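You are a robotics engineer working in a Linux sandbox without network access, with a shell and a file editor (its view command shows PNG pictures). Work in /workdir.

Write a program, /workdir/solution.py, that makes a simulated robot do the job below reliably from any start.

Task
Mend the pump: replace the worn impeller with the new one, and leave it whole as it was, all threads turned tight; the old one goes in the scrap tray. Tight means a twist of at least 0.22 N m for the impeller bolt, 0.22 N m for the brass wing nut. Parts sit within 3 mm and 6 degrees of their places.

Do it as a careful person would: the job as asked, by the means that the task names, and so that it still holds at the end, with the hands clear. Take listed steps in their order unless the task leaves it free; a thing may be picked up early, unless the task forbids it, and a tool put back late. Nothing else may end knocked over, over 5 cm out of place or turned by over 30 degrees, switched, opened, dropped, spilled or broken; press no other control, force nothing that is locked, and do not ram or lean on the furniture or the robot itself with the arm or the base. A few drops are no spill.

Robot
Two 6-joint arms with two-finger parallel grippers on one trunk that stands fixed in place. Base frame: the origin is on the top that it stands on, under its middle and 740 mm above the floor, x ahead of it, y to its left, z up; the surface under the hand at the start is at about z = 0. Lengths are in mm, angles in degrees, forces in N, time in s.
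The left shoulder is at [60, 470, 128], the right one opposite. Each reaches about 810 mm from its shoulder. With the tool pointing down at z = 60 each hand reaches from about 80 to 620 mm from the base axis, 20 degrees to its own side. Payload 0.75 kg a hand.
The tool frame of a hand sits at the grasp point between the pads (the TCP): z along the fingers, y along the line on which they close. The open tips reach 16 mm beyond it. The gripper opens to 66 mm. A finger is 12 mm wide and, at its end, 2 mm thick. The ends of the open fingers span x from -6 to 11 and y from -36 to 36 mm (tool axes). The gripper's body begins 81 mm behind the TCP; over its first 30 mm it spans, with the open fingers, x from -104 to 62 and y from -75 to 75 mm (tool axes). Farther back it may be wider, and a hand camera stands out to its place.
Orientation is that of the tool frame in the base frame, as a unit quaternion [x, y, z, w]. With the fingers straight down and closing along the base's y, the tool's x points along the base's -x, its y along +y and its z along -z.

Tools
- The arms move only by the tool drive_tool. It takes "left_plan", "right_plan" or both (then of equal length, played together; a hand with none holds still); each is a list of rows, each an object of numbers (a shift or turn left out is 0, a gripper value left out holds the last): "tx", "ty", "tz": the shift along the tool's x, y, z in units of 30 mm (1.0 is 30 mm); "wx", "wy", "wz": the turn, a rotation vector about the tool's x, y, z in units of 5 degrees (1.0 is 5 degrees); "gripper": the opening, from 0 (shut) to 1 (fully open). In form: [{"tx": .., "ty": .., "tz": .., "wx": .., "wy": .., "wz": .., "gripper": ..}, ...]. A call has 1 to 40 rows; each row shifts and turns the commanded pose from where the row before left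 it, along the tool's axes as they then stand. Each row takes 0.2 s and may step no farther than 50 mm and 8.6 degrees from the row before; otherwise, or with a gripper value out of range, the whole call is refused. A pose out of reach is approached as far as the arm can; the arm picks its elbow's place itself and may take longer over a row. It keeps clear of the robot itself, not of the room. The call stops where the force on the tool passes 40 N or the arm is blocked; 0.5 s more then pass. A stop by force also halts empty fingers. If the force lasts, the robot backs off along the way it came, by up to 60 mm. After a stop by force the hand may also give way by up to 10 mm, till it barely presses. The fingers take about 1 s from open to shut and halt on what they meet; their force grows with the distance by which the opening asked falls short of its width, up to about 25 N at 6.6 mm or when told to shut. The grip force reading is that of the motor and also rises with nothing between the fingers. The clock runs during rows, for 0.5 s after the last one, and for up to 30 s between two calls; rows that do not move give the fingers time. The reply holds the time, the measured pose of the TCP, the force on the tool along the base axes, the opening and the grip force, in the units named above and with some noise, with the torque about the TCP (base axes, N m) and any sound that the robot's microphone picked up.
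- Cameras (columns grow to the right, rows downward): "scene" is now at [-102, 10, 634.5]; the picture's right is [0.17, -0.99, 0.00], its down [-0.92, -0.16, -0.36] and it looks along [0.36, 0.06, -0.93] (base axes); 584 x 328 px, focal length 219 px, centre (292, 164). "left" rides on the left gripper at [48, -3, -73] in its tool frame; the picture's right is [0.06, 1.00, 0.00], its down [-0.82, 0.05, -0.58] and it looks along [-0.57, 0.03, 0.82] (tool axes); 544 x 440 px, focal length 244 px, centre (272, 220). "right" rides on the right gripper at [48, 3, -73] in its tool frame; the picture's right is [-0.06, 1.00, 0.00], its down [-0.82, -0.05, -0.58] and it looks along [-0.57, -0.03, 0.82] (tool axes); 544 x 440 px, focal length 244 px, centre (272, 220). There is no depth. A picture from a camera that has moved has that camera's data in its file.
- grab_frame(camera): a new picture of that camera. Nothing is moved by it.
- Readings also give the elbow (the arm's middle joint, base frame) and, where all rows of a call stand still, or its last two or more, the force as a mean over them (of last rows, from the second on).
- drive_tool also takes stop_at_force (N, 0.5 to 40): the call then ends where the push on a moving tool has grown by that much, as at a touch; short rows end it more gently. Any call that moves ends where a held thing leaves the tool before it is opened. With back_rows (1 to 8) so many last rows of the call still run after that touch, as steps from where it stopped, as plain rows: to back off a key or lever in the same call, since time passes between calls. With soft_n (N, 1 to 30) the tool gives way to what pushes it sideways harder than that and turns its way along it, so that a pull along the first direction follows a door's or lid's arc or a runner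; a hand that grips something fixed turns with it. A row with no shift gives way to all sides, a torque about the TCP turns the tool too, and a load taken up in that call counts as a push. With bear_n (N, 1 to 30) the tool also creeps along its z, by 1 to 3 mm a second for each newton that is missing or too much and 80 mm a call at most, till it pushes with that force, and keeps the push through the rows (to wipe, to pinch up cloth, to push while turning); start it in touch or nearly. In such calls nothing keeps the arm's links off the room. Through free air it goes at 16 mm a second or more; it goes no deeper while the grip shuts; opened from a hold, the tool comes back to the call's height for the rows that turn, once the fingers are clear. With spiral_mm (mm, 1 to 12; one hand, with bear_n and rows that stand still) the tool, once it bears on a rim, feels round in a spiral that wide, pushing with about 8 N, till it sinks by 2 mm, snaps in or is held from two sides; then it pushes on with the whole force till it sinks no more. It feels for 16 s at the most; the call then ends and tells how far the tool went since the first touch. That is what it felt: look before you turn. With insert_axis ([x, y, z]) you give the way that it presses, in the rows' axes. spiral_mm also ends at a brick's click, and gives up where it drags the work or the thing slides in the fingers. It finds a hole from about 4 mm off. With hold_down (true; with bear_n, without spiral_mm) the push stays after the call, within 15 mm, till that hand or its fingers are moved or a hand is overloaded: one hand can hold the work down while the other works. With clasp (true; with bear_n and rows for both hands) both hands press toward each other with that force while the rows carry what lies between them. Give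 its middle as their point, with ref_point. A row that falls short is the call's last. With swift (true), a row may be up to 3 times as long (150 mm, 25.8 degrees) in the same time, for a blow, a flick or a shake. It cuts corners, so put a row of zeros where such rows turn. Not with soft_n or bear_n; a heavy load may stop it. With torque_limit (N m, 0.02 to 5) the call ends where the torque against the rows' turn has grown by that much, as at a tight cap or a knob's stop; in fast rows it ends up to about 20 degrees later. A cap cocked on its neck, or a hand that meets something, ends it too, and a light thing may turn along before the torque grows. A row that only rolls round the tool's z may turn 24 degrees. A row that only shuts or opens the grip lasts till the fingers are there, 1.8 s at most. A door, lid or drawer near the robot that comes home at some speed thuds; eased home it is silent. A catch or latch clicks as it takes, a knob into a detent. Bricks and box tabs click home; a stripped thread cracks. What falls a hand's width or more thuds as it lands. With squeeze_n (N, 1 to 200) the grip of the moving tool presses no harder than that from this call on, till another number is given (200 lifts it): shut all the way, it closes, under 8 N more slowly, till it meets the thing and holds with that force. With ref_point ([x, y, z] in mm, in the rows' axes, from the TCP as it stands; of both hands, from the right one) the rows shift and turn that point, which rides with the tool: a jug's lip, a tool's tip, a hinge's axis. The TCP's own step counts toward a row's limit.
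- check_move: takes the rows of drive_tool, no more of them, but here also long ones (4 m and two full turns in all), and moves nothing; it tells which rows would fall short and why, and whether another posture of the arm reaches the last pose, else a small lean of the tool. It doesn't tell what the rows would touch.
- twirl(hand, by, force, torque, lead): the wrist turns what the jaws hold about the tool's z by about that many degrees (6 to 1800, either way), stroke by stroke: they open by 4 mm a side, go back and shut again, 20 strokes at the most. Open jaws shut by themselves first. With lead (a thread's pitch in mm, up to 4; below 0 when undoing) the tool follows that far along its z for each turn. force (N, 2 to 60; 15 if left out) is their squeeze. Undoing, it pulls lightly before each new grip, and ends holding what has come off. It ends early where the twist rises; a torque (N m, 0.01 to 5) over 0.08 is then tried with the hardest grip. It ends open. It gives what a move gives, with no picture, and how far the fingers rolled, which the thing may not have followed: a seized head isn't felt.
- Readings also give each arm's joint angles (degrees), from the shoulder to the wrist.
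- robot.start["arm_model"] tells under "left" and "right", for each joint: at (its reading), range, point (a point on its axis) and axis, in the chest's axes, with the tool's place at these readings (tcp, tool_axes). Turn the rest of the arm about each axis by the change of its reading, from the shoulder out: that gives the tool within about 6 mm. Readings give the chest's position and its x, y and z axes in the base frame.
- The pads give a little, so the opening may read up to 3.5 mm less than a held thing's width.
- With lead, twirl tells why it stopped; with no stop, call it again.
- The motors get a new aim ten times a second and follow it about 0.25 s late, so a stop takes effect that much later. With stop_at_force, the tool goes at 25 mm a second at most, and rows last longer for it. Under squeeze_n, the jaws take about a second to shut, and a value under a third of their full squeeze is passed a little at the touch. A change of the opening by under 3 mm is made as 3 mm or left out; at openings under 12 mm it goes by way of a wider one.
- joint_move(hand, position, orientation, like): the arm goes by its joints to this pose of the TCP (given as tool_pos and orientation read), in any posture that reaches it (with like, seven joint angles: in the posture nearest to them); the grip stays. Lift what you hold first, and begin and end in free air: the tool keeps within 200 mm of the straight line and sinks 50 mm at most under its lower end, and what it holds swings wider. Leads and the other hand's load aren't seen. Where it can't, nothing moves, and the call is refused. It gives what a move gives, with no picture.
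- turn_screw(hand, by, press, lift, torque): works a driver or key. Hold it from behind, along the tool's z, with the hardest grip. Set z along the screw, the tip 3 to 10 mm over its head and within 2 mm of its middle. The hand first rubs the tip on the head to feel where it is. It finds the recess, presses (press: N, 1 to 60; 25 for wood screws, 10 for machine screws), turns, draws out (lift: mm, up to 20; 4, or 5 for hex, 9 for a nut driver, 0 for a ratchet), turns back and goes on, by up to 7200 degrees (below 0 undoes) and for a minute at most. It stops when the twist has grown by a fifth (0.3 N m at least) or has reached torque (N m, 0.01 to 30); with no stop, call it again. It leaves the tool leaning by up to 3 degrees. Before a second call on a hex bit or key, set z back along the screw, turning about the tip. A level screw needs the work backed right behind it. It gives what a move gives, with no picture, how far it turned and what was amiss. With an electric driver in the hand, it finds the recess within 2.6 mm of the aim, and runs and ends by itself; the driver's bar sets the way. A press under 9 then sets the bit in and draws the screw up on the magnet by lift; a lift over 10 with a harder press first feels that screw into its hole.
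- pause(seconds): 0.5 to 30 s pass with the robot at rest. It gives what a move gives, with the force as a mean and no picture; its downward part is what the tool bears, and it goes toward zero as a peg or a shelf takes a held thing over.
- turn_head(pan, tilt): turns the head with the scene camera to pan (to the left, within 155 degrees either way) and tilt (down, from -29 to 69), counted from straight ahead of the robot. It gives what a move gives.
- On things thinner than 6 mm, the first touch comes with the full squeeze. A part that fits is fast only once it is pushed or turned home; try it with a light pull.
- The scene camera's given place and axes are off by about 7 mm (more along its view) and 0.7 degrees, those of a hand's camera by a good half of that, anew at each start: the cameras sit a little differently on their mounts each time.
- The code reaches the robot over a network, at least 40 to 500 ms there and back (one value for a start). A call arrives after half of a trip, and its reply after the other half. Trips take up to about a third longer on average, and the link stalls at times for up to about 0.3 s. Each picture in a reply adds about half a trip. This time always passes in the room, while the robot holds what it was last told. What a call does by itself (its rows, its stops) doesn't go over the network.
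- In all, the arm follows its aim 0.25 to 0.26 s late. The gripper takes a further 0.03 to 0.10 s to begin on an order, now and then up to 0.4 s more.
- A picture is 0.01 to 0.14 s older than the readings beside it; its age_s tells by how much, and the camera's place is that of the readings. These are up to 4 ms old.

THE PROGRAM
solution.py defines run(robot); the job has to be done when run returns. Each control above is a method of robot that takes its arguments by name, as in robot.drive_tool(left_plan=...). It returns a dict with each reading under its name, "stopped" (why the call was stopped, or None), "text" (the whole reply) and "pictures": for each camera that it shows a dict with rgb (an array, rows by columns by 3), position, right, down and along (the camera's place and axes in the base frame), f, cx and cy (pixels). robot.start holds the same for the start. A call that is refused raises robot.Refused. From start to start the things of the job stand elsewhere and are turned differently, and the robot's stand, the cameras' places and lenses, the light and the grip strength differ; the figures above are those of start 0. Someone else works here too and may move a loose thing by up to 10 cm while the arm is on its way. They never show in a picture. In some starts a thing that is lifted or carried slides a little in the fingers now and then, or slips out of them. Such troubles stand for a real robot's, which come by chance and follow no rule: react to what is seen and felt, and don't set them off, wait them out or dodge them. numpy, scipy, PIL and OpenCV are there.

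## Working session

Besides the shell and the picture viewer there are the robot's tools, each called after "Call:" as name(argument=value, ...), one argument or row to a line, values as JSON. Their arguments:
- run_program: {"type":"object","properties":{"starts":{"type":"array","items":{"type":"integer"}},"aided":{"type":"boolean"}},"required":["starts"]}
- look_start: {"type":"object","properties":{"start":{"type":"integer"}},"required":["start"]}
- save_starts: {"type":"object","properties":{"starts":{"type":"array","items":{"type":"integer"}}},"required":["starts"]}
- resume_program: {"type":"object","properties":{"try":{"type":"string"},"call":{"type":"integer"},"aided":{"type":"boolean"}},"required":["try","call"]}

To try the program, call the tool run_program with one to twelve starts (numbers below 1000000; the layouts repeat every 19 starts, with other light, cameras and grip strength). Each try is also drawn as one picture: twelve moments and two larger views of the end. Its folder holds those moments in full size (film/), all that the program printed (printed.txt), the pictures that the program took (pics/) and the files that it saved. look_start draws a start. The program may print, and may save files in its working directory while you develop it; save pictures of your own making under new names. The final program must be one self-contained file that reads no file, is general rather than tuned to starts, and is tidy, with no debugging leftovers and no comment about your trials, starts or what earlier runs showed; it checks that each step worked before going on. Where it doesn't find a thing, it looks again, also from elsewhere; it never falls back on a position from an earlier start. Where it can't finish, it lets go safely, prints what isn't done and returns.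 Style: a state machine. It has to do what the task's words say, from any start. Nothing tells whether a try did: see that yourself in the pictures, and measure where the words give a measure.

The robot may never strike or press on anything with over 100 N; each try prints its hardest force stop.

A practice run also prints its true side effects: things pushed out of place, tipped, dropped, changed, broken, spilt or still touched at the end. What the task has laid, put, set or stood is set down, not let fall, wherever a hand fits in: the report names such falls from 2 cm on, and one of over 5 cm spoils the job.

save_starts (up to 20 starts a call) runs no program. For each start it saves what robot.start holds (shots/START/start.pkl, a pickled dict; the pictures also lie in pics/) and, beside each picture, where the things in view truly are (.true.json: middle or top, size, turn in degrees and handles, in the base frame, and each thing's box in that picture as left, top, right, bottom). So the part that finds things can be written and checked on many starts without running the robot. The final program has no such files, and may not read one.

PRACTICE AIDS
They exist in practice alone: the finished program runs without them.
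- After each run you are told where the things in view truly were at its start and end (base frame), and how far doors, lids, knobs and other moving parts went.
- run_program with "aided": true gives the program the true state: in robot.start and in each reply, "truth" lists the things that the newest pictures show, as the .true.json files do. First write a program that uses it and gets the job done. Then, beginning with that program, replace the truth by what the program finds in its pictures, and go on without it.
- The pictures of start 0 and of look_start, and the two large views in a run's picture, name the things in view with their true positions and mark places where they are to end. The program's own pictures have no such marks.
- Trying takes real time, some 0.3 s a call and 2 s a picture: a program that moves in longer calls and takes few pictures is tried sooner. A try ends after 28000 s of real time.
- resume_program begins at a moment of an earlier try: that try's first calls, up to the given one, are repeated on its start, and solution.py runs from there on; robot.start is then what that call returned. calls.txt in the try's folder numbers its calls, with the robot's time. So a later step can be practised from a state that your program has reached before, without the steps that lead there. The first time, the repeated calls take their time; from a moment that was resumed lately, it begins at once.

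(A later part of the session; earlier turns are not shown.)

```bash
cd /workdir && sed -n 1,380p src/e_job.py
```

```text
# ---------------------------------------------------------------- the job


class Job:
    """The state machine. Each state is a method that gives the next state, or raises Trouble and is tried again."""

    KEY_TWIST = 0.55    # the reading, with the wrist's friction in it, at which the bolt is surely tight
    VISITS = 3          # to one state, at the most

    def __init__(self, robot):
        self.link = Link(robot)
        self.left, self.right = self.arms = [Arm(self.link, side) for side in ("left", "right")]
        self.strainer = Strainer("strainer", self.left, shift(150, 0, STRAINER_TOP))
        self.key = Key("hex key", self.right, shift(150, 0, KEY_TIP))
        self.new = Impeller("new impeller", self.right, shift(150, 0, 0))
        self.tray = Tray("scrap tray", self.right, shift(150, 0, TRAY_FLOOR))
        self.worn = WornImpeller("worn impeller", self.right, None)
        self.bolt = Bolt("impeller bolt", self.left, None)
        self.nuts = [Nut(f"{arm.side} wing nut", arm, None) for arm in self.arms]
        self.parts = [self.strainer, self.key, self.new, self.tray, self.worn, self.bolt, *self.nuts]
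        self.nut = self.nuts[0]
        self.pump = self.key_home = self.wood = self.leaflet = None
        self.scene_error = np.zeros(3)
        self.parking, self.seats = {}, {}
        self.closing = False

    # ---- looking

    def scene(self):
        picture = self.link.picture("scene")
        view = View(picture, pose(-self.scene_error) @ camera_pose(picture), self.wood)
        self.wood = view.wood
        return view

    def spot_from_above(self, *parts):
        """Finds parts anywhere on the bench with the head's camera, turning the head if need be."""
        for pan in (0, -25, 25):
            if abs(self.link.reading["head pan, tilt"][0] - pan) > 1:
                self.link.call("turn_head", pan=pan, tilt=66)
            view = self.scene()
            try:
                for part in parts:
                    part.spot(view, 360, [150, 0])
                return view
            except Trouble as trouble:
                complaint = trouble
        raise complaint

    def find(self, part, span=12, arm=None):
        """Finds a part with a hand's camera, near its last place or else farther off."""
        view, last = (arm or part.arm).view(), part.pose
        for reach in (span, 130):
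            try:
                return part.see(view, reach)
            except Trouble:
                part.pose = last
        part.lost = True
        raise Trouble(f"the {part.name} is not where it was expected")

    def overviews(self, part):
        """Views from above of where a part was last: the head's, and those of a hand's camera from several sides."""
        for pan in (0, 30 * part.arm.sign):
            self.link.call("turn_head", pan=pan, tilt=66)
            yield self.scene()
        arm, place = part.arm, part.pose[:3, 3]
        for turn in (0, 90, -90, 170):
            yaw = arm.azimuth(place) + turn
            look = at_height(hand(place - 40 * heading(yaw), yaw), 260)
            if arm.posture(look) is not None and arm.clearance(look, self.obstacles()).min() > 10:
                self.travel(arm, look)
                yield arm.view()

    def hunt(self, part):
        """Looks for a part that has been moved or has fallen."""
        last = part.pose
        for view in self.overviews(part):
            for other in self.parts:
                if other is not part and other.pose is not None and other.COLOUR in (part.COLOUR, "yellow"):
                    view.hide([cylinder(other.RADIUS + 12, other.MIDDLE - 14, other.MIDDLE + 14)], other.pose)
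            try:
                part.pose = last if last[2, 3] < part.STAND + 15 else at_height(last, part.STAND)
                part.spot(view, 220, last[:3, 3])
                part.lost = False
                return
            except Trouble:
                part.pose = last
        raise Trouble(f"the {part.name} is nowhere to be seen")

    def on_pump(self, x, z):
        return at_height(self.pump @ shift(x), z)

    def obstacles(self):
        """What stands on the bench, as upright cylinders (x, y, radius, top)."""
        things = [POLE, (*self.pump[:2, 3], 86, HOUSING_TOP), (*apply(self.pump, [-30, -100, 0])[:2], 22, 125),
                  (*self.tray.pose[:2, 3], 80, 30), *self.leaflet]
        things += [(*self.on_pump(x, 0)[:2, 3], 5, STUD_TOP) for x in (-STUD, STUD)]
        things += [(*arm.shoulder[:2], *size) for arm in self.arms for size in ((110, 20), (80, 180))]
        things += [(*apply(self.key_home, [x, 0, 0])[:2], 14, 122) for x in (-26, 0, 26)]
        if self.strainer.held is None:
            things += [(*self.strainer.pose[:2, 3], 82, self.strainer.pose[2, 3])]
        return np.array(things, float)

    def choose_parking(self, view):
        """Free places on the bench, near the pump, for the strainer and the nuts."""
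        grid = level_grid((-100, 520), (-560, 560), 0, 4)
        paper = cv2.blur(view.chart("paper", grid), (5, 5)) > 0.6
        self.leaflet = [(x, y, 10, 265) for x, y, _ in grid[::5, ::5][paper[::5, ::5]] if x > 0]
        taken = cv2.medianBlur((view.chart("wood", grid) < 0.5).astype(np.uint8), 3)
        taken |= apart(grid, self.pump[:3, 3]) < 115
        room = 4 * cv2.distanceTransform(np.pad(1 - taken, 1), cv2.DIST_L2, 5)[1:-1, 1:-1]
        for part, need in ((self.strainer, 76), (self.nuts[0], 40), (self.nuts[1], 40)):
            reach = apart(grid, part.arm.shoulder)
            usable = (room > need) & (reach > 190) & (reach < 470) & (grid[..., 0] > 15)
            require(usable.any(), f"there is no room for the {part.name}")
            score = np.minimum(room, 110) - 0.1 * apart(grid, self.pump[:3, 3])
            self.parking[part] = grid[usable][np.argmax(score[usable])]
            distance = apart(grid, self.parking[part])
            room = np.minimum(room, distance - 45) * (distance > 135)
        note('parking', *self.parking.values())  # DEV

    # ---- handling

    def load(self, arm):
        """The part that an arm holds, or None."""
        return next((part for part in self.parts if part.arm is arm and part.held is not None), None)

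    def travel(self, arm, target):
        """Goes to a pose over everything on the bench, or straight there if it is just above or below."""
        nearby = apart(arm.tool()[:3, 3], target[:3, 3]) < 25 and np.linalg.norm(gap(arm.tool(), target)[3:]) < 25
        arm.travel(target, 0 if nearby else (self.load(arm) or Part).CRUISE)

    def rest(self, arm):
        lean = (self.load(arm) or Part).LEAN
        self.travel(arm, hand([230 + 3 * lean, arm.sign * 450, 320], 0, lean))

    def best_pose(self, arm, candidates, hover):
        """Of hand poses that would all do, the one in reach that keeps clearest of things and is easiest on the arm."""
        obstacles, rated = self.obstacles(), []
        for T in candidates:
            postures = [arm.posture(shift(z=z) @ T) for z in (0, hover)]
            if all(q is not None for q in postures):
                crowding = np.sum(np.minimum(arm.clearance(T, obstacles) - 25, 0) ** 2) / 25
                rated.append((-crowding - 0.05 * abs(postures[0][5]), len(rated), T))
        require(rated, f"a place is out of the {arm.side} arm's reach")
        note('  best', float(max(rated)[0]), round(bearing(-max(rated)[2][:3, 0])))  # DEV
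        return max(rated)[2]

    def reach_for(self, part, yaws=None):
        """Brings the open hand round a part, following it if it has been moved. Yaws are those allowed to the hand."""
        arm = part.arm
        arm.grip(part.OPENING)
        for _ in range(4):
            before = levelled(part.pose)
            turns = part.YAWS if yaws is None else np.array(yaws) - bearing(before[:3, 0])
            grasp = self.best_pose(arm, [before @ part.grasp(turn) for turn in turns], 50)
            self.travel(arm, shift(z=50) @ grasp)
            change = gap(before, levelled(self.find(part)))
            turn = change[5] if yaws is None else 0
            if np.linalg.norm(change[:2]) < 10 and abs(turn) < 10:
                break
        turned = rot(UP * turn) @ grasp[:3, :3]
        arm.move(pose(part.grip_point() + UP * 22 - turned @ part.PAD, turned))
        part.see(arm.view())
        require(arm.glide(part.PAD, part.grip_point(), near=3) < 3, f"the hand does not get down to the {part.name}")

    def close_on(self, part):
        """Shuts the fingers on a part. On the bolt they may have met the hub below its collar, or the cap above."""
        for _ in range(4 if part is self.bolt else 1):
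            excess = part.arm.grip(0) - part.WIDTH
            if part.is_gripped():
                return
            note('  missed', part.arm.opening())  # DEV
            if part is self.bolt:
                part.arm.grip(part.OPENING)
                part.pose = shift(z=1.6 if excess > 0 else -2.5) @ part.pose
                part.arm.glide(part.PAD, part.grip_point(), beyond=0.4)
        raise Trouble(f"the fingers have missed the {part.name}")

    def take_hold(self, part):
        """Grips the part that the hand is round, and notes how it sits in the fingers."""
        self.close_on(part)
        if part is not self.key:
            with suppress(Trouble):
                part.see(part.arm.view(), 3)
        part.held = inverse(part.arm.tool()) @ levelled(part.pose)

    def lift(self, part, by):
        """Draws the held part straight up. Gives whether it came."""
        arm = part.arm
        short = arm.glide(part.held[:3, 3], apply(arm.tool(), part.held[:3, 3]) + UP * by, near=-9)
        require(part.is_gripped(), f"the {part.name} has slipped out of the fingers")
        return short < 3

    def pick(self, part, lift, yaws=None):
        if part.held is None:
            self.reach_for(part, yaws)
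            self.take_hold(part)
            self.seats.setdefault(part, levelled(part.pose))
            require(self.lift(part, lift), f"the {part.name} does not come up")

    def carry(self, part, goals, hover):
        """Carries the held part over the handiest of the goals, and looks how it sits in the hand by then."""
        arm = part.arm
        self.travel(arm, shift(z=hover) @ self.best_pose(arm, [goal @ inverse(part.held) for goal in goals], hover))
        require(part.is_gripped(), f"the {part.name} has slipped out of the fingers")
        view = arm.view()
        part.see(view)
        return view

    def lower(self, part, place, near=6.0, force=3.0, within=4.0):
        """Lowers the held part until it rests, which has to be within so much of the place's height."""
        short = part.arm.glide(part.held[:3, 3], place, beyond=9, force=force, near=near)
        require(part.is_gripped(), f"the {part.name} has slipped out of the fingers")
        require(short < within, f"the {part.name} stops {short:.0f} mm above its place")

    def let_go(self, part):
        arm = part.arm
        if part.held is not None:
            part.pose, part.held = levelled(arm.tool() @ part.held), None
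        arm.relax()
        arm.grip(part.OPENING)
        arm.move(shift(z=45) @ arm.tool(), pace=15)

    def park(self, part, goals):
        """Sets a part down on the bench, and looks how it stands."""
        self.pick(part, 16)
        self.carry(part, goals, 28)
        self.lower(part, goals[0][:3, 3], near=9, within=10)
        self.let_go(part)
        self.find(part)
        self.rest(part.arm)

    @staticmethod
    def any_way_round(place):
        return [upright(place, yaw) for yaw in range(0, 360, 15)]

    # ---- turning threads by hand

    def thread(self, part):
        """Where the bolt or a nut sits when it is screwed home."""
        return self.on_pump(0, BOLT_TOP) if part is self.bolt else self.on_pump(part.arm.sign * STUD, STRAINER_TOP)

    def first_yaw(self, part):
        """The hand's yaw at the clockwise end of its strokes, which keep its overhang away from the trunk."""
        return part.arm.azimuth(self.thread(part)[:3, 3]) - 90 + 30 * part.arm.sign

    def stroke_left(self, part):
        """How far the hand has yet to roll to the clockwise end of its stroke."""
        return wrap(bearing(-part.arm.tool()[:3, 0]) - self.first_yaw(part) - 90) + 90

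    def is_on_thread(self, part):
        return part.pose is None or part.held is None and apart(part.pose[:3, 3], self.thread(part)[:3, 3]) < 9

    def sight_thread(self, part, yaw, ahead=0.0):
        """Hovers over a thread. Gives the view, and from the part beneath where the bolt or nut sits when it is home."""
        arm, home = part.arm, self.thread(part)
        self.travel(arm, hand(home[:3, 3] + UP * (part.GRIP_HEIGHT + 44) + ahead * heading(yaw), yaw))
        view = arm.view()
        if part is self.bolt:
            beneath = self.new if self.closing else self.worn
            beneath.pose = self.on_pump(0, IMPELLER_SEAT)
            return view, beneath.see(view, 8)[:3, 3] + UP * (BOLT_TOP - IMPELLER_SEAT)
        self.strainer.pose = self.pump
        return view, apply(self.strainer.see(view, 8), [arm.sign * STUD, 0, 0])

    def grip_on_thread(self, part):
        """Grips the bolt or a nut that is on its thread, somewhere within the hand's stroke."""
        part.arm.grip(part.OPENING)
        yaw = self.first_yaw(part)
        view, home = self.sight_thread(part, yaw + 90 * (part is not self.bolt))
        part.pose = pose(home + UP * part.rise())
        if part is not self.bolt:
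            yaw += (bearing(self.find(part)[:3, 0]) + 20 - yaw) % 180 - 20
        self.reach_for(part, [yaw])
        self.close_on(part)

    def regrip(self, part, way):
        """After half a turn, anticlockwise if way is 1: opens the fingers, rolls back and follows the thread."""
        arm = part.arm
        arm.grip(part.OPENING)
        arm.roll(-180 * way)
        part.count_half_turn(way)
        if not -1.8 < arm.tool()[2, 3] - part.grip_point()[2] < 1.0:
            arm.glide(part.PAD, part.grip_point())
        self.close_on(part)

    def unscrew(self, part):
        """Spins a gripped part off its thread by half turns, and draws it off once it is free."""
        arm = part.arm
        arm.roll(180 - self.stroke_left(part))
        while part.undone < part.HALF_TURNS + 8:
            self.regrip(part, 1)
            arm.roll(180)
            note('  undo', part.undone, arm.twist(), arm.opening(), arm.tool()[:3, 3] - part.pose[:3, 3])  # DEV
            if part.undone >= part.HALF_TURNS and (part.undone - part.HALF_TURNS) % 2 == 0:
                part.pose = upright(part.pose[:3, 3], bearing(-arm.tool()[:3, 0]) - part.LAG)
                self.take_hold(part)
                if self.lift(part, 16):
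                    part.undone = 0
                    return
                part.held = None
                arm.relax()
        raise Trouble(f"the {part.name} does not come off")

    def set_on_thread(self, part):
        """Stands the bolt or a nut on its thread, and leaves the fingers pressing it down lightly."""
        arm, yaw = part.arm, self.first_yaw(part) + 180
        self.pick(part, 16)
        view, home = self.sight_thread(part, yaw, 0 if part is self.bolt else 14)
        require(part.is_gripped(), f"the {part.name} has slipped out of the fingers")
        part.see(view)
        if part is not self.bolt:
            view.hide(NUT, part.pose)
            outline = view.facing(STUD_END, pose(home))
            stud = search([view.edge_rating(outline)], [pose(home)], 4, 0.25)
            stud, share = fit([(view, outline)], stud, [3, 3, 0.05, 0.1, 0.1, 0.1], bloom=1)
            note('  stud', stud[:3, 3] - home, float(share), float(fit.bloom))  # DEV
            require(share > 0.5, "the stud is not to be seen")
            home = stud[:3, 3] + heading(yaw) * (0, 1.5, -1.5)[part.misses % 3]
        start = home + UP * part.PITCH / 2 * part.HALF_TURNS
        arm.move(pose(start + UP * 26 - part.pose[:3, 3]) @ arm.tool())
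        self.lower(part, start, near=9)
        part.pose, part.undone = pose(start), part.HALF_TURNS

    def stroke(self, part):
        """Half a turn clockwise, in small steps wherever the twist rises. Gives whether the part got tight."""
        arm, wary, twists = part.arm, 0, [0.0]
        for _ in range(70):
            left = self.stroke_left(part)
            if left < 4:
                break
            if wary > 0 or twists[-1] > 0.13:
                arm.roll(-3)
                wary -= 1
                note('  tight', arm.twist(), arm.opening(), left, self.truth(part))  # DEV
            else:
                wary = 5 * arm.roll(-left, 20 if part.undone > 3 else 8, torque_limit=0.12)
            twists.append(-arm.twist())
            if min(twists[-2:]) > part.TWIST:
                return True
        return False

    def screw_down(self, part):
        """Spins a part that is on its thread down until it is tight, and lets go. Gives whether it got tight."""
        if not part.is_gripped():
            self.grip_on_thread(part)
        tight = self.stroke(part)
        if not tight:
            part.arm.relax()
        while not tight and part.undone > -5:
            self.regrip(part, -1)
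            tight = self.stroke(part)
            note('  screw', part.undone, part.arm.twist(), part.arm.opening(), part.arm.tool()[:3, 3] - part.pose[:3, 3], self.truth(part))  # DEV
        self.let_go(part)
        return tight

    def truth(self, part): return ''  # DEV

    # ---- the key

    def key_at(self, tip, yaw):
        return upright(tip, yaw) @ inverse(self.key.held)

    def key_tip(self):
        return apply(self.right.tool(), self.key.held[:3, 3])

    def key_yaws(self):
        """The yaws through which the right hand can swing the key over the bolt."""
        arm, top, yaws = self.right, self.thread(self.bolt)[:3, 3], []
        for yaw in arm.azimuth(top) + np.arange(-44, 53, 4):
            T = self.key_at(top + UP * 20, yaw)
            q = arm.posture(T)
            if q is not None and q[2] > 29 and arm.clearance(T, POLE[None]).min() > 5:
                yaws.append(yaw)
        require(len(yaws) > 10, "the key cannot be swung far enough")
        return yaws[-19:]

    def sight_key(self, top):
```

```bash
cd /workdir && sed -n 381,730p src/e_job.py; cat mk.sh; cat ed.py
```

```text
        """Looks at the bolt and the key's tip from three sides. Gives the bolt's top as the right arm has it."""
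        left, right, key, views = self.left, self.right, self.key, []
        looks = [hand(top - 80 * heading(yaw) + UP * 78, yaw, 45) for yaw in left.azimuth(top) + np.arange(-35, 36, 5)]
        looks = [T for T in looks if left.posture(T) is not None and left.clearance(T, self.obstacles()).min() > 5]
        require(len(looks) > 5, "there is no room to look at the key")
        left.grip(66)
        for look in (looks[0], looks[len(looks) // 2], looks[-1]):
            left.travel(look, 0 if views else Part.CRUISE)
            view, self.bolt.pose = left.view(), pose(top)
            view.hide(BOLT, self.bolt.see(view, 6))
            view.camera = inverse(right.tool()) @ pose(top - self.bolt.pose[:3, 3]) @ view.camera
            view.matched = (BOLT, pose(top))  # DEV
            views.append(view)
        for view in views:
            view.camera = right.tool() @ view.camera
        felt = right.tool() @ key.held
        ratings = [view.edge_rating(view.facing(KEY_SHAFT, felt)) for view in views]
        seen = search(ratings, [shift(z=z) @ felt for z in np.arange(-8, 6.1, 0.5)], 9, 0.5)
        seen, share = key.fit_shaft(views, seen, 3)
        note('  sight', seen[:3, 3] - top, 'd', gap(felt, seen), float(share), [round(bearing(-T[:3, 0])) for T in (looks[0], looks[-1])])  # DEV
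        require(share > 1.2, "the key's tip is not to be seen")
        key.held = inverse(right.tool()) @ pose(felt[:3, 3], seen[:3, :3])
        return top + felt[:3, 3] - seen[:3, 3]

    def set_key(self, yaw):
        """Stands the key's tip in the mouth of the bolt's socket. Gives the bolt's top as the right arm has it."""
        arm, key, top = self.right, self.key, self.thread(self.bolt)[:3, 3]
        self.carry(key, [at_height(self.key_home, BLOCK_TOP)], 55)
        self.travel(arm, self.key_at(top + UP * 34, arm.azimuth(top)))
        arm.move(self.key_at(top + UP * 27, yaw))
        arm.glide(key.held[:3, 3], top + UP * 16, near=-3)
        top = self.sight_key(top)
        for attempt in range(5):
            arm.glide(key.held[:3, 3], top + UP * 2.5, near=12)
            if apart(self.key_tip(), top) < 0.5 + 0.1 * attempt:
                break
            arm.glide(key.held[:3, 3], top + UP * 15, near=-9)
        short = arm.glide(key.held[:3, 3], top, beyond=7, near=9)
        self.rest(self.left)
        require(-6.5 < short < 1.5, "the key has missed the socket")
        return top

    def swing_key(self, way, wanted):
        """Sets the key on the bolt and swings it, anticlockwise if way is 1, under a light push: it drops in where it fits.

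        Ends early at the wanted twist. Gives how far the key turned in the socket, and the most twist."""
        arm, key = self.right, self.key
        yaws = self.key_yaws()[::way]
        top = self.set_key(yaws[0])
        depths, twists, turned = [top[2] - self.key_tip()[2]], [0.0], 0.0
        for yaw in yaws[1:]:
            arm.move(self.key_at(top - UP * 7.5, yaw), rest=2, pressing=True)
            depths.append(top[2] - self.key_tip()[2])
            twists.append(way * arm.twist())
            note('  swing', round(yaw), self.key_tip() - top, twists[-1], arm.read('contact_force'), self.truth(self.bolt))  # DEV
            require(key.is_gripped() and depths[-1] < 7, "the key has slipped")
            turned += 4 * (depths[-1] > min(depths[0] + 1.8, 3.3))
            if min(twists[-2:]) > wanted or way > 0 and turned > 45:
                break
        arm.move(self.key_at(top - UP * depths[-1], yaw - 5 * way), pressing=True)
        require(self.lift(key, 20), "the key sticks in the socket")
        arm.move(self.key_at(top + UP * 30, arm.azimuth(top)))
        return turned, min(twists[-2:])

    def sight_hole(self):
        """Carries the key to its block and looks past its tip. Gives the mouth of its hole."""
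        arm, key, mouth = self.right, self.key, self.key_home @ shift(z=BLOCK_TOP - KEY_TIP)
        self.carry(key, [mouth], 55)
        arm.move(mouth @ shift(-20, 24, 28) @ inverse(key.held), rest=2)
        view = arm.view()
        mouth = search([view.edge_rating(KEY_HOLE)], [mouth], 12, 0.5)
        mouth, share = fit([(view, KEY_HOLE)], mouth, [5, 5, 0.1, 0.1, 0.1, 0.1], bloom=1)
        note('  hole', gap(self.key_home, mouth), float(share))  # DEV
        require(share > 0.6, "the key's hole is not to be seen")
        return mouth

    # ---- states

    def look_over_bench(self):
        for arm in self.arms:
            arm.grip(66)
            self.rest(arm)
        view = self.spot_from_above(self.strainer, self.key, self.new, self.tray)
        studs = view.locate("brass", self.strainer.pose[:3, 3] + UP * 14, 2, 72)[0]
        self.pump, self.key_home = upright(self.strainer.pose[:3, 3], bearing(studs[:3, 0]) % 180), self.key.pose
        note('pump yaw', bearing(self.pump[:3, 0]))  # DEV
        self.choose_parking(view)
        return self.calibrate_cameras

    def calibrate_cameras(self):
        for arm, place in ((self.left, self.parking[self.strainer]), (self.right, self.parking[self.nuts[1]])):
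            for yaw in arm.azimuth(place) + np.array([0, -30, 30, -60]):
                self.travel(arm, hand(place + UP * 150 - 40 * heading(yaw), yaw))
                if arm.find_mount():
                    break
            else:
                raise Trouble(f"the {arm.side} camera does not show its fingers")
            self.rest(arm)
        return self.survey_pump

    def survey_pump(self):
        survey = Survey(self.arms)
        for arm in self.arms[::-1]:
            for back, rise, yaw, lean in ((90, 90, 90, 15), (50, 60, 30, 10)):
                self.travel(arm, hand(self.pump[:3, 3] + [0, arm.sign * back, rise], -arm.sign * yaw, lean))
                self.strainer.pose = self.pump
                seen = self.find(self.strainer, 30 if back > 50 else 10, arm)
                self.pump = survey.add(arm, seen @ spin(180 * (seen[1, 0] < 0)))
            self.rest(arm)
        self.strainer.pose = self.pump
        self.spot_from_above(self.strainer)
        self.scene_error = self.scene_error + self.strainer.pose[:3, 3] - self.pump[:3, 3]
        view = self.spot_from_above(self.key, self.new, self.tray)
        self.key.pose = self.key_home = upright(self.key.pose[:3, 3], wrap(bearing(self.key.pose[:3, 0]), 180))
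        self.choose_parking(view)
        return self.undo_nut

    def undo_nut(self):
        if self.is_on_thread(self.nut):
            self.grip_on_thread(self.nut)
            self.unscrew(self.nut)
        return self.park_nut

    def park_nut(self):
        self.park(self.nut, self.any_way_round(self.parking[self.nut]))
        if self.nut is self.nuts[0]:
            self.nut = self.nuts[1]
            return self.undo_nut
        self.strainer.pose = self.pump
        return self.lift_strainer

    def lift_strainer(self):
        self.pick(self.strainer, 25, [-90])
        return self.park_strainer

    def park_strainer(self):
        strainer = self.strainer
        self.park(strainer, [upright(self.parking[strainer] + UP * strainer.STAND, bearing(self.pump[:3, 0]))])
        return self.take_key

    def take_key(self):
        key, arm = self.key, self.right
        if key.held is None:
            self.reach_for(key)
            self.key_home = key.pose = key.pose @ spin(180 * (key.pose[:3, 0] @ arm.tool()[:3, 0] > 0))
            self.take_hold(key)
            require(self.lift(key, 45), "the key sticks in its block")
        return self.tighten_bolt if self.closing else self.loosen_bolt

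    def loosen_bolt(self):
        if self.key.held is None:
            return self.take_key
        return self.return_key if self.swing_key(1, 0.9)[0] > 35 else self.loosen_bolt

    def tighten_bolt(self):
        if self.key.held is None:
            return self.take_key
        return self.return_key if self.swing_key(-1, self.KEY_TWIST)[1] > self.KEY_TWIST else self.tighten_bolt

    def return_key(self):
        key, arm = self.key, self.right
        if key.held is not None:
            mouth = self.sight_hole()
            arm.move(mouth @ shift(z=24) @ inverse(key.held))
            for miss in (0, 3.5, -3.5, 7, -7):
                if arm.glide(key.held[:3, 3], apply(mouth, [miss, 0, 0]), beyond=10, force=5) < -4:
                    break
                self.lift(key, 14)
            else:
                raise Trouble("the key misses its hole")
            for _ in range(3):
                if arm.glide(key.held[:3, 3], np.r_[self.key_tip()[:2], self.key_home[2, 3]], beyond=9, near=3) < 9:
                    break
                arm.relax()
            else:
                raise Trouble("the key jams in its hole")
            self.let_go(key)
        key.pose = self.key_home
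        self.find(key)
        self.rest(arm)
        return self.seat_strainer if self.closing else self.undo_bolt

    def undo_bolt(self):
        bolt, arm = self.bolt, self.left
        if self.is_on_thread(bolt):
            self.grip_on_thread(bolt)
            twists = []
            for _ in range(4):
                arm.roll(12)
                twists.append(arm.twist())
            note('  try', np.array(twists))  # DEV
            if np.mean(twists[1:]) > 0.145:
                self.let_go(bolt)
                self.rest(arm)
                return self.take_key
            self.unscrew(bolt)
        self.rest(arm)
        self.worn.pose = self.on_pump(0, IMPELLER_SEAT)
        return self.find_tray

    def find_tray(self):
        tray, arm = self.tray, self.right
        self.spot_from_above(tray)
        looks = [hand(tray.pose[:3, 3] + UP * 170 - 50 * heading(yaw), yaw) for yaw in range(0, 360, 15)]
        self.travel(arm, self.best_pose(arm, looks, 45))
        self.find(tray, 20)
        return self.lift_worn_impeller

    def impeller_yaws(self):
        """The yaws at which the right hand reaches the shaft."""
        return self.right.azimuth(self.pump[:3, 3]) + np.array([0, -8, -16])

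    def lift_worn_impeller(self):
        self.pick(self.worn, 30, self.impeller_yaws())
        self.seats.setdefault(self.right, self.right.tool())
        return self.scrap_worn_impeller

    def scrap_worn_impeller(self):
        worn, tray, arm = self.worn, self.tray, self.right
        self.pick(worn, 30)
        view = self.carry(worn, self.any_way_round(tray.pose[:3, 3]), 60)
        view.hide(IMPELLER_BULK, worn.pose)
        overlap = view.match(TRAY, "red", [tray.pose], [0.001] * 6)[1]
        note('  tray', float(overlap))  # DEV
        if overlap < 0.72:
            self.rest(arm)
            self.spot_from_above(tray)
            view = self.carry(worn, self.any_way_round(tray.pose[:3, 3]), 60)
            view.hide(IMPELLER_BULK, worn.pose)
            tray.see(view, 6)
        self.lower(worn, tray.pose[:3, 3], near=4, within=10)
        self.let_go(worn)
        offset = inverse(self.find(tray)) @ self.find(worn)
        require(np.abs(offset[:2, 3]).max() < 28 and offset[2, 3] < 10, "the worn impeller is not in the tray")
        self.rest(arm)
        return self.seat_new_impeller

    def seat_new_impeller(self):
        new, arm, seat = self.new, self.right, self.seats[self.worn][:3, 3]
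        if new.held is None:
            self.spot_from_above(new)
            self.pick(new, 15)
        yaw = bearing(self.seats[arm][:3, 0]) - bearing(arm.tool()[:3, 0]) + bearing((arm.tool() @ new.held)[:3, 0])
        self.carry(new, [upright(seat, yaw)], 45)
        self.lower(new, seat, near=22, force=5)
        self.let_go(new)
        return self.check_new_impeller

    def check_new_impeller(self):
        seat = self.seats[self.worn]
        self.travel(self.right, pose(seat[:3, 3] + UP * 72, self.seats[self.right][:3, :3]))
        seated = np.linalg.norm(gap(seat, self.find(self.new))[:3]) < 4
        self.rest(self.right)
        self.closing = seated
        return self.start_bolt if seated else self.seat_new_impeller

    def start_bolt(self):
        self.set_on_thread(self.bolt)
        self.bolt.held = None
        return self.screw_bolt

    def screw_bolt(self):
        if not self.is_on_thread(self.bolt):
            return self.start_bolt
        self.screw_down(self.bolt)
        self.rest(self.left)
        return self.take_key

    def seat_strainer(self):
        strainer, seat = self.strainer, self.seats[self.strainer]
        self.pick(strainer, 10)
        self.carry(strainer, [seat], 35)
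        self.lower(strainer, seat[:3, 3], near=18, force=5)
        self.let_go(strainer)
        require(np.linalg.norm(gap(seat, self.find(strainer))[:3]) < 4, "the strainer does not sit")
        self.nut = self.nuts[0]
        return self.start_nut

    def start_nut(self):
        """Sets a nut on its stud, gives it half a turn and pulls lightly: the thread has to hold it."""
        nut, arm = self.nut, self.nut.arm
        self.set_on_thread(nut)
        self.stroke(nut)
        nut.pose = upright(nut.pose[:3, 3], bearing(-arm.tool()[:3, 0]) + nut.LAG)
        nut.held = pose(nut.held[:3, 3], (inverse(arm.tool()) @ nut.pose)[:3, :3])
        if self.lift(nut, 12):
            nut.misses += 1
            raise Trouble(f"the {nut.name} has missed its thread")
        nut.held = None
        return self.tighten_nut

    def tighten_nut(self):
        if not self.is_on_thread(self.nut):
            return self.start_nut
        require(self.screw_down(self.nut), f"the {self.nut.name} does not get tight")
        self.rest(self.nut.arm)
        if self.nut is self.nuts[0]:
            self.nut = self.nuts[1]
            return self.start_nut
        return None

    # ---- running

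    def back_off(self):
        """After a trouble: brings the hands clear, with what they still hold, and looks for what is lost."""
        for arm in self.arms:
            part, low = self.load(arm), arm.tool()[2, 3] < 290
            if part is not None and not part.is_gripped():
                part.pose, part.held, part.lost = levelled(arm.tool() @ part.held), None, True
            elif part is not None and low and not self.lift(part, 30):
                part.pose, part.held = levelled(arm.tool() @ part.held), None
            if self.load(arm) is None and low:
                arm.relax()
                arm.grip(min(arm.opening() + 18, 66))
                arm.move(shift(z=40) @ arm.tool(), pace=15)
            self.rest(arm)
        for part in self.parts:
            if part.lost:
                self.hunt(part)

    def run(self, state=None):
        state, visits, troubled = state or self.look_over_bench, Counter(), False
        while state is not None:
            self.checkpoint(state)  # DEV
            visits[state.__name__, self.nut, self.closing] += 1
            if visits[state.__name__, self.nut, self.closing] > self.VISITS:
                return
            try:
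                if troubled:
                    self.back_off()
                state, troubled = state(), False
            except Trouble as trouble:
                print(f"{state.__name__}: {trouble}"[:110])
                note('TROUBLE', trouble)  # DEV
                troubled = True

    def checkpoint(self, state): pass  # DEV


def run(robot):
    Job(robot).run()
#!/bin/bash
# mk.sh [python kwargs for harness.start]
cd /workdir; cat src/[a-e]_*.py > core.py
cat > solution.py <<F
import sys; sys.path.insert(0,'/workdir')
import harness
def run(robot): harness.start(robot,$1)
F
python3 -c "import core"
def sub(f,a,b):
    s=open(f).read(); assert s.count(a)==1,(f,a,s.count(a)); open(f,'w').write(s.replace(a,b))
def between(f,a,b,new):
    s=open(f).read(); i=s.index(a); j=s.index(b,i); open(f,'w').write(s[:i]+new+s[j:])
A,B,C,D,E=['src/'+n for n in ('a_geometry.py','b_view.py','c_arm.py','d_parts.py','e_job.py')]
```

```bash
cd /workdir && cat solution.py && cat harness.py && cat sw.py sl.py
```

```text
import sys; sys.path.insert(0,'/workdir')
import harness
def run(robot): harness.start(robot,)
"""dev harness: logs, checkpoints, annotated views"""
import sys, os, pickle, traceback, numpy as np, cv2
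import core
np.set_printoptions(precision=2, suppress=True, linewidth=220)
def start(robot, resume=None, until=None, patch=None, truth=False, state=None):
    LOG=open('log.txt','w'); views=[]; J=[None]
    def note(*a): print(*[round(float(x),2) if isinstance(x,(float,np.floating)) else x for x in a],file=LOG,flush=True)
    core.note=note
    call0=core.Link.call
    def call(self,name,**k):
        r=call0(self,name,**k); self.calls=getattr(self,'calls',0)+1
        for l in r['text'].split('\n'):
            if 'sound' in l or 'heard' in l or 'microphone' in l: note('   SOUND',l[:150])
        return r
    core.Link.call=call
    init0=core.View.__init__
    def init(self,*a,**k):
        init0(self,*a,**k)
        if J[0] is not None: self.n=J[0].link.calls; self.truth=J[0].link.reading.get('truth'); views.append(self)
    core.View.__init__=init
    def flush():
        os.makedirs('v',exist_ok=True)
        for v in views:
            if not hasattr(v,'fits') and not hasattr(v,'matched'): continue
            im=cv2.resize(v.rgb,None,fx=2,fy=2,interpolation=cv2.INTER_CUBIC).copy()
            last={}
            for o,T,ok in getattr(v,'fits',[]): last[len(o)]=(o,T,ok)
            for o,T,ok in last.values():
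                for u,k in zip(v.trace(o,T)[1],ok):
                    if abs(u).max()<5000: cv2.circle(im,(int(u[0]*2),int(u[1]*2)),1,(0,255,0) if k else (255,0,0),-1)
            if hasattr(v,'matched'):
                for P in v.matched[0]: cv2.polylines(im,[cv2.convexHull((v.project(core.apply(v.matched[1],P))*2).clip(-5000,5000).astype(np.int32))],True,(0,255,255),1)
            cv2.imwrite(f'v/{v.n:04d}.jpg',im[...,::-1],[1,88])
        pickle.dump({v.n:(cv2.imencode('.png',v.rgb)[1],v.camera,v.focal,v.centre,v.wood,np.packbits(v.clear>.5),v.truth) for v in views},open(f'v/raw{J[0].link.calls:04d}.pkl','wb'))
        views.clear()
    class Stop(Exception): pass
    def checkpoint(self,st):
        flush(); l=self.link; r,l.robot=l.robot,None; rd=l.reading; l.reading={k:v for k,v in rd.items() if k!='pictures'}
        pickle.dump((self,st.__name__),open(f'cp{l.calls:04d}_{st.__name__}.pkl','wb')); l.robot,l.reading=r,rd
        note('==',st.__name__,'call',l.calls,'t',rd['t'])
        if st.__name__==until and l.calls>first: raise Stop()
    core.Job.checkpoint=checkpoint
    def tr(self,part):
        if not truth: return ''
        r=self.link.call('grab_frame',camera=part.arm.side if part is not self.bolt or self.key.held is None else 'right')
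        nm=part.name.split()[-1]; ts=[t for t in r.get('truth',[]) if t['name'].endswith(nm) and 'centre' in t]
        ts.sort(key=lambda t:core.apart(t['centre'],part.pose[:3,3]))
        return [(t['centre'],t['yaw'],t['tilt']) for t in ts[:1]]
    core.Job.truth=tr
    if resume:
        job,name=pickle.load(open('/workdir/runs/'+resume,'rb')); job.link.robot=robot; job.link.reading.update(robot.start)
    else:
        job=core.Job(robot); name='look_over_bench'; job.link.calls=0
    J[0]=job; first=job.link.calls
    try:
        if patch: patch(job,note)
        if state!='none': job.run(getattr(job,state or name))
    except Stop: pass
    except Exception: traceback.print_exc(limit=-4,file=sys.stdout)
    flush(); note('end call',job.link.calls,'t',job.link.reading['t'])
import sys,re,glob
for f in sorted(glob.glob(f'runs/{sys.argv[1]}*/log.txt')):
    L=[re.sub(' +',' ',l.strip()) for l in open(f)]
    for i,l in enumerate(L):
        if l.startswith('sight'):
            print(f.split('/')[1],l[:90]); print('   ',L[i+1][:130]); j=i+2; o=[]
            while j<len(L) and L[j].startswith('swing'):
                t=L[j].replace('[',' ').replace(']',' ').split(); o.append(f'{t[1]}:{float(t[4]):.1f}/{float(t[5])*100:.0f}'); j+=1
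            print('   ',' '.join(o), L[j][:30] if j<len(L) and 'glide' not in L[j] else '')
import sys,re,glob
for f in sorted(glob.glob(f'runs/{sys.argv[1]}*/log.txt')):
    L=[re.sub(' +',' ',l.strip()).replace('[',' ').replace(']',' ') for l in open(f)]; st='';o=[]
    for i,l in enumerate(L):
        if l.startswith('=='): st=l.split()[1]; first=True
        if l.startswith('see'):
            m=re.match(r'see ([a-z ]+?) +([-\d.]+) +([-\d.]+) +([-\d.]+) .* d +([-\d.]+) +([-\d.]+) +([-\d.]+)',l); nm=m.group(1); z=float(m.group(4))
            if (st=='park_nut' and z>15) or (st=='park_strainer' and z>50) or (st=='scrap_worn_impeller' and z>40) or (st=='seat_new_impeller' and z>120) or (st=='start_bolt' and 'bolt' in nm) or (st=='seat_strainer' and z>160) or (st=='start_nut' and z>160): o.append(f"{nm.split()[-1][:4]}({float(m.group(5)):.0f},{float(m.group(6)):.0f},{float(m.group(7)):.1f})")
    print(f.split('/')[1][4:],' '.join(o))
```

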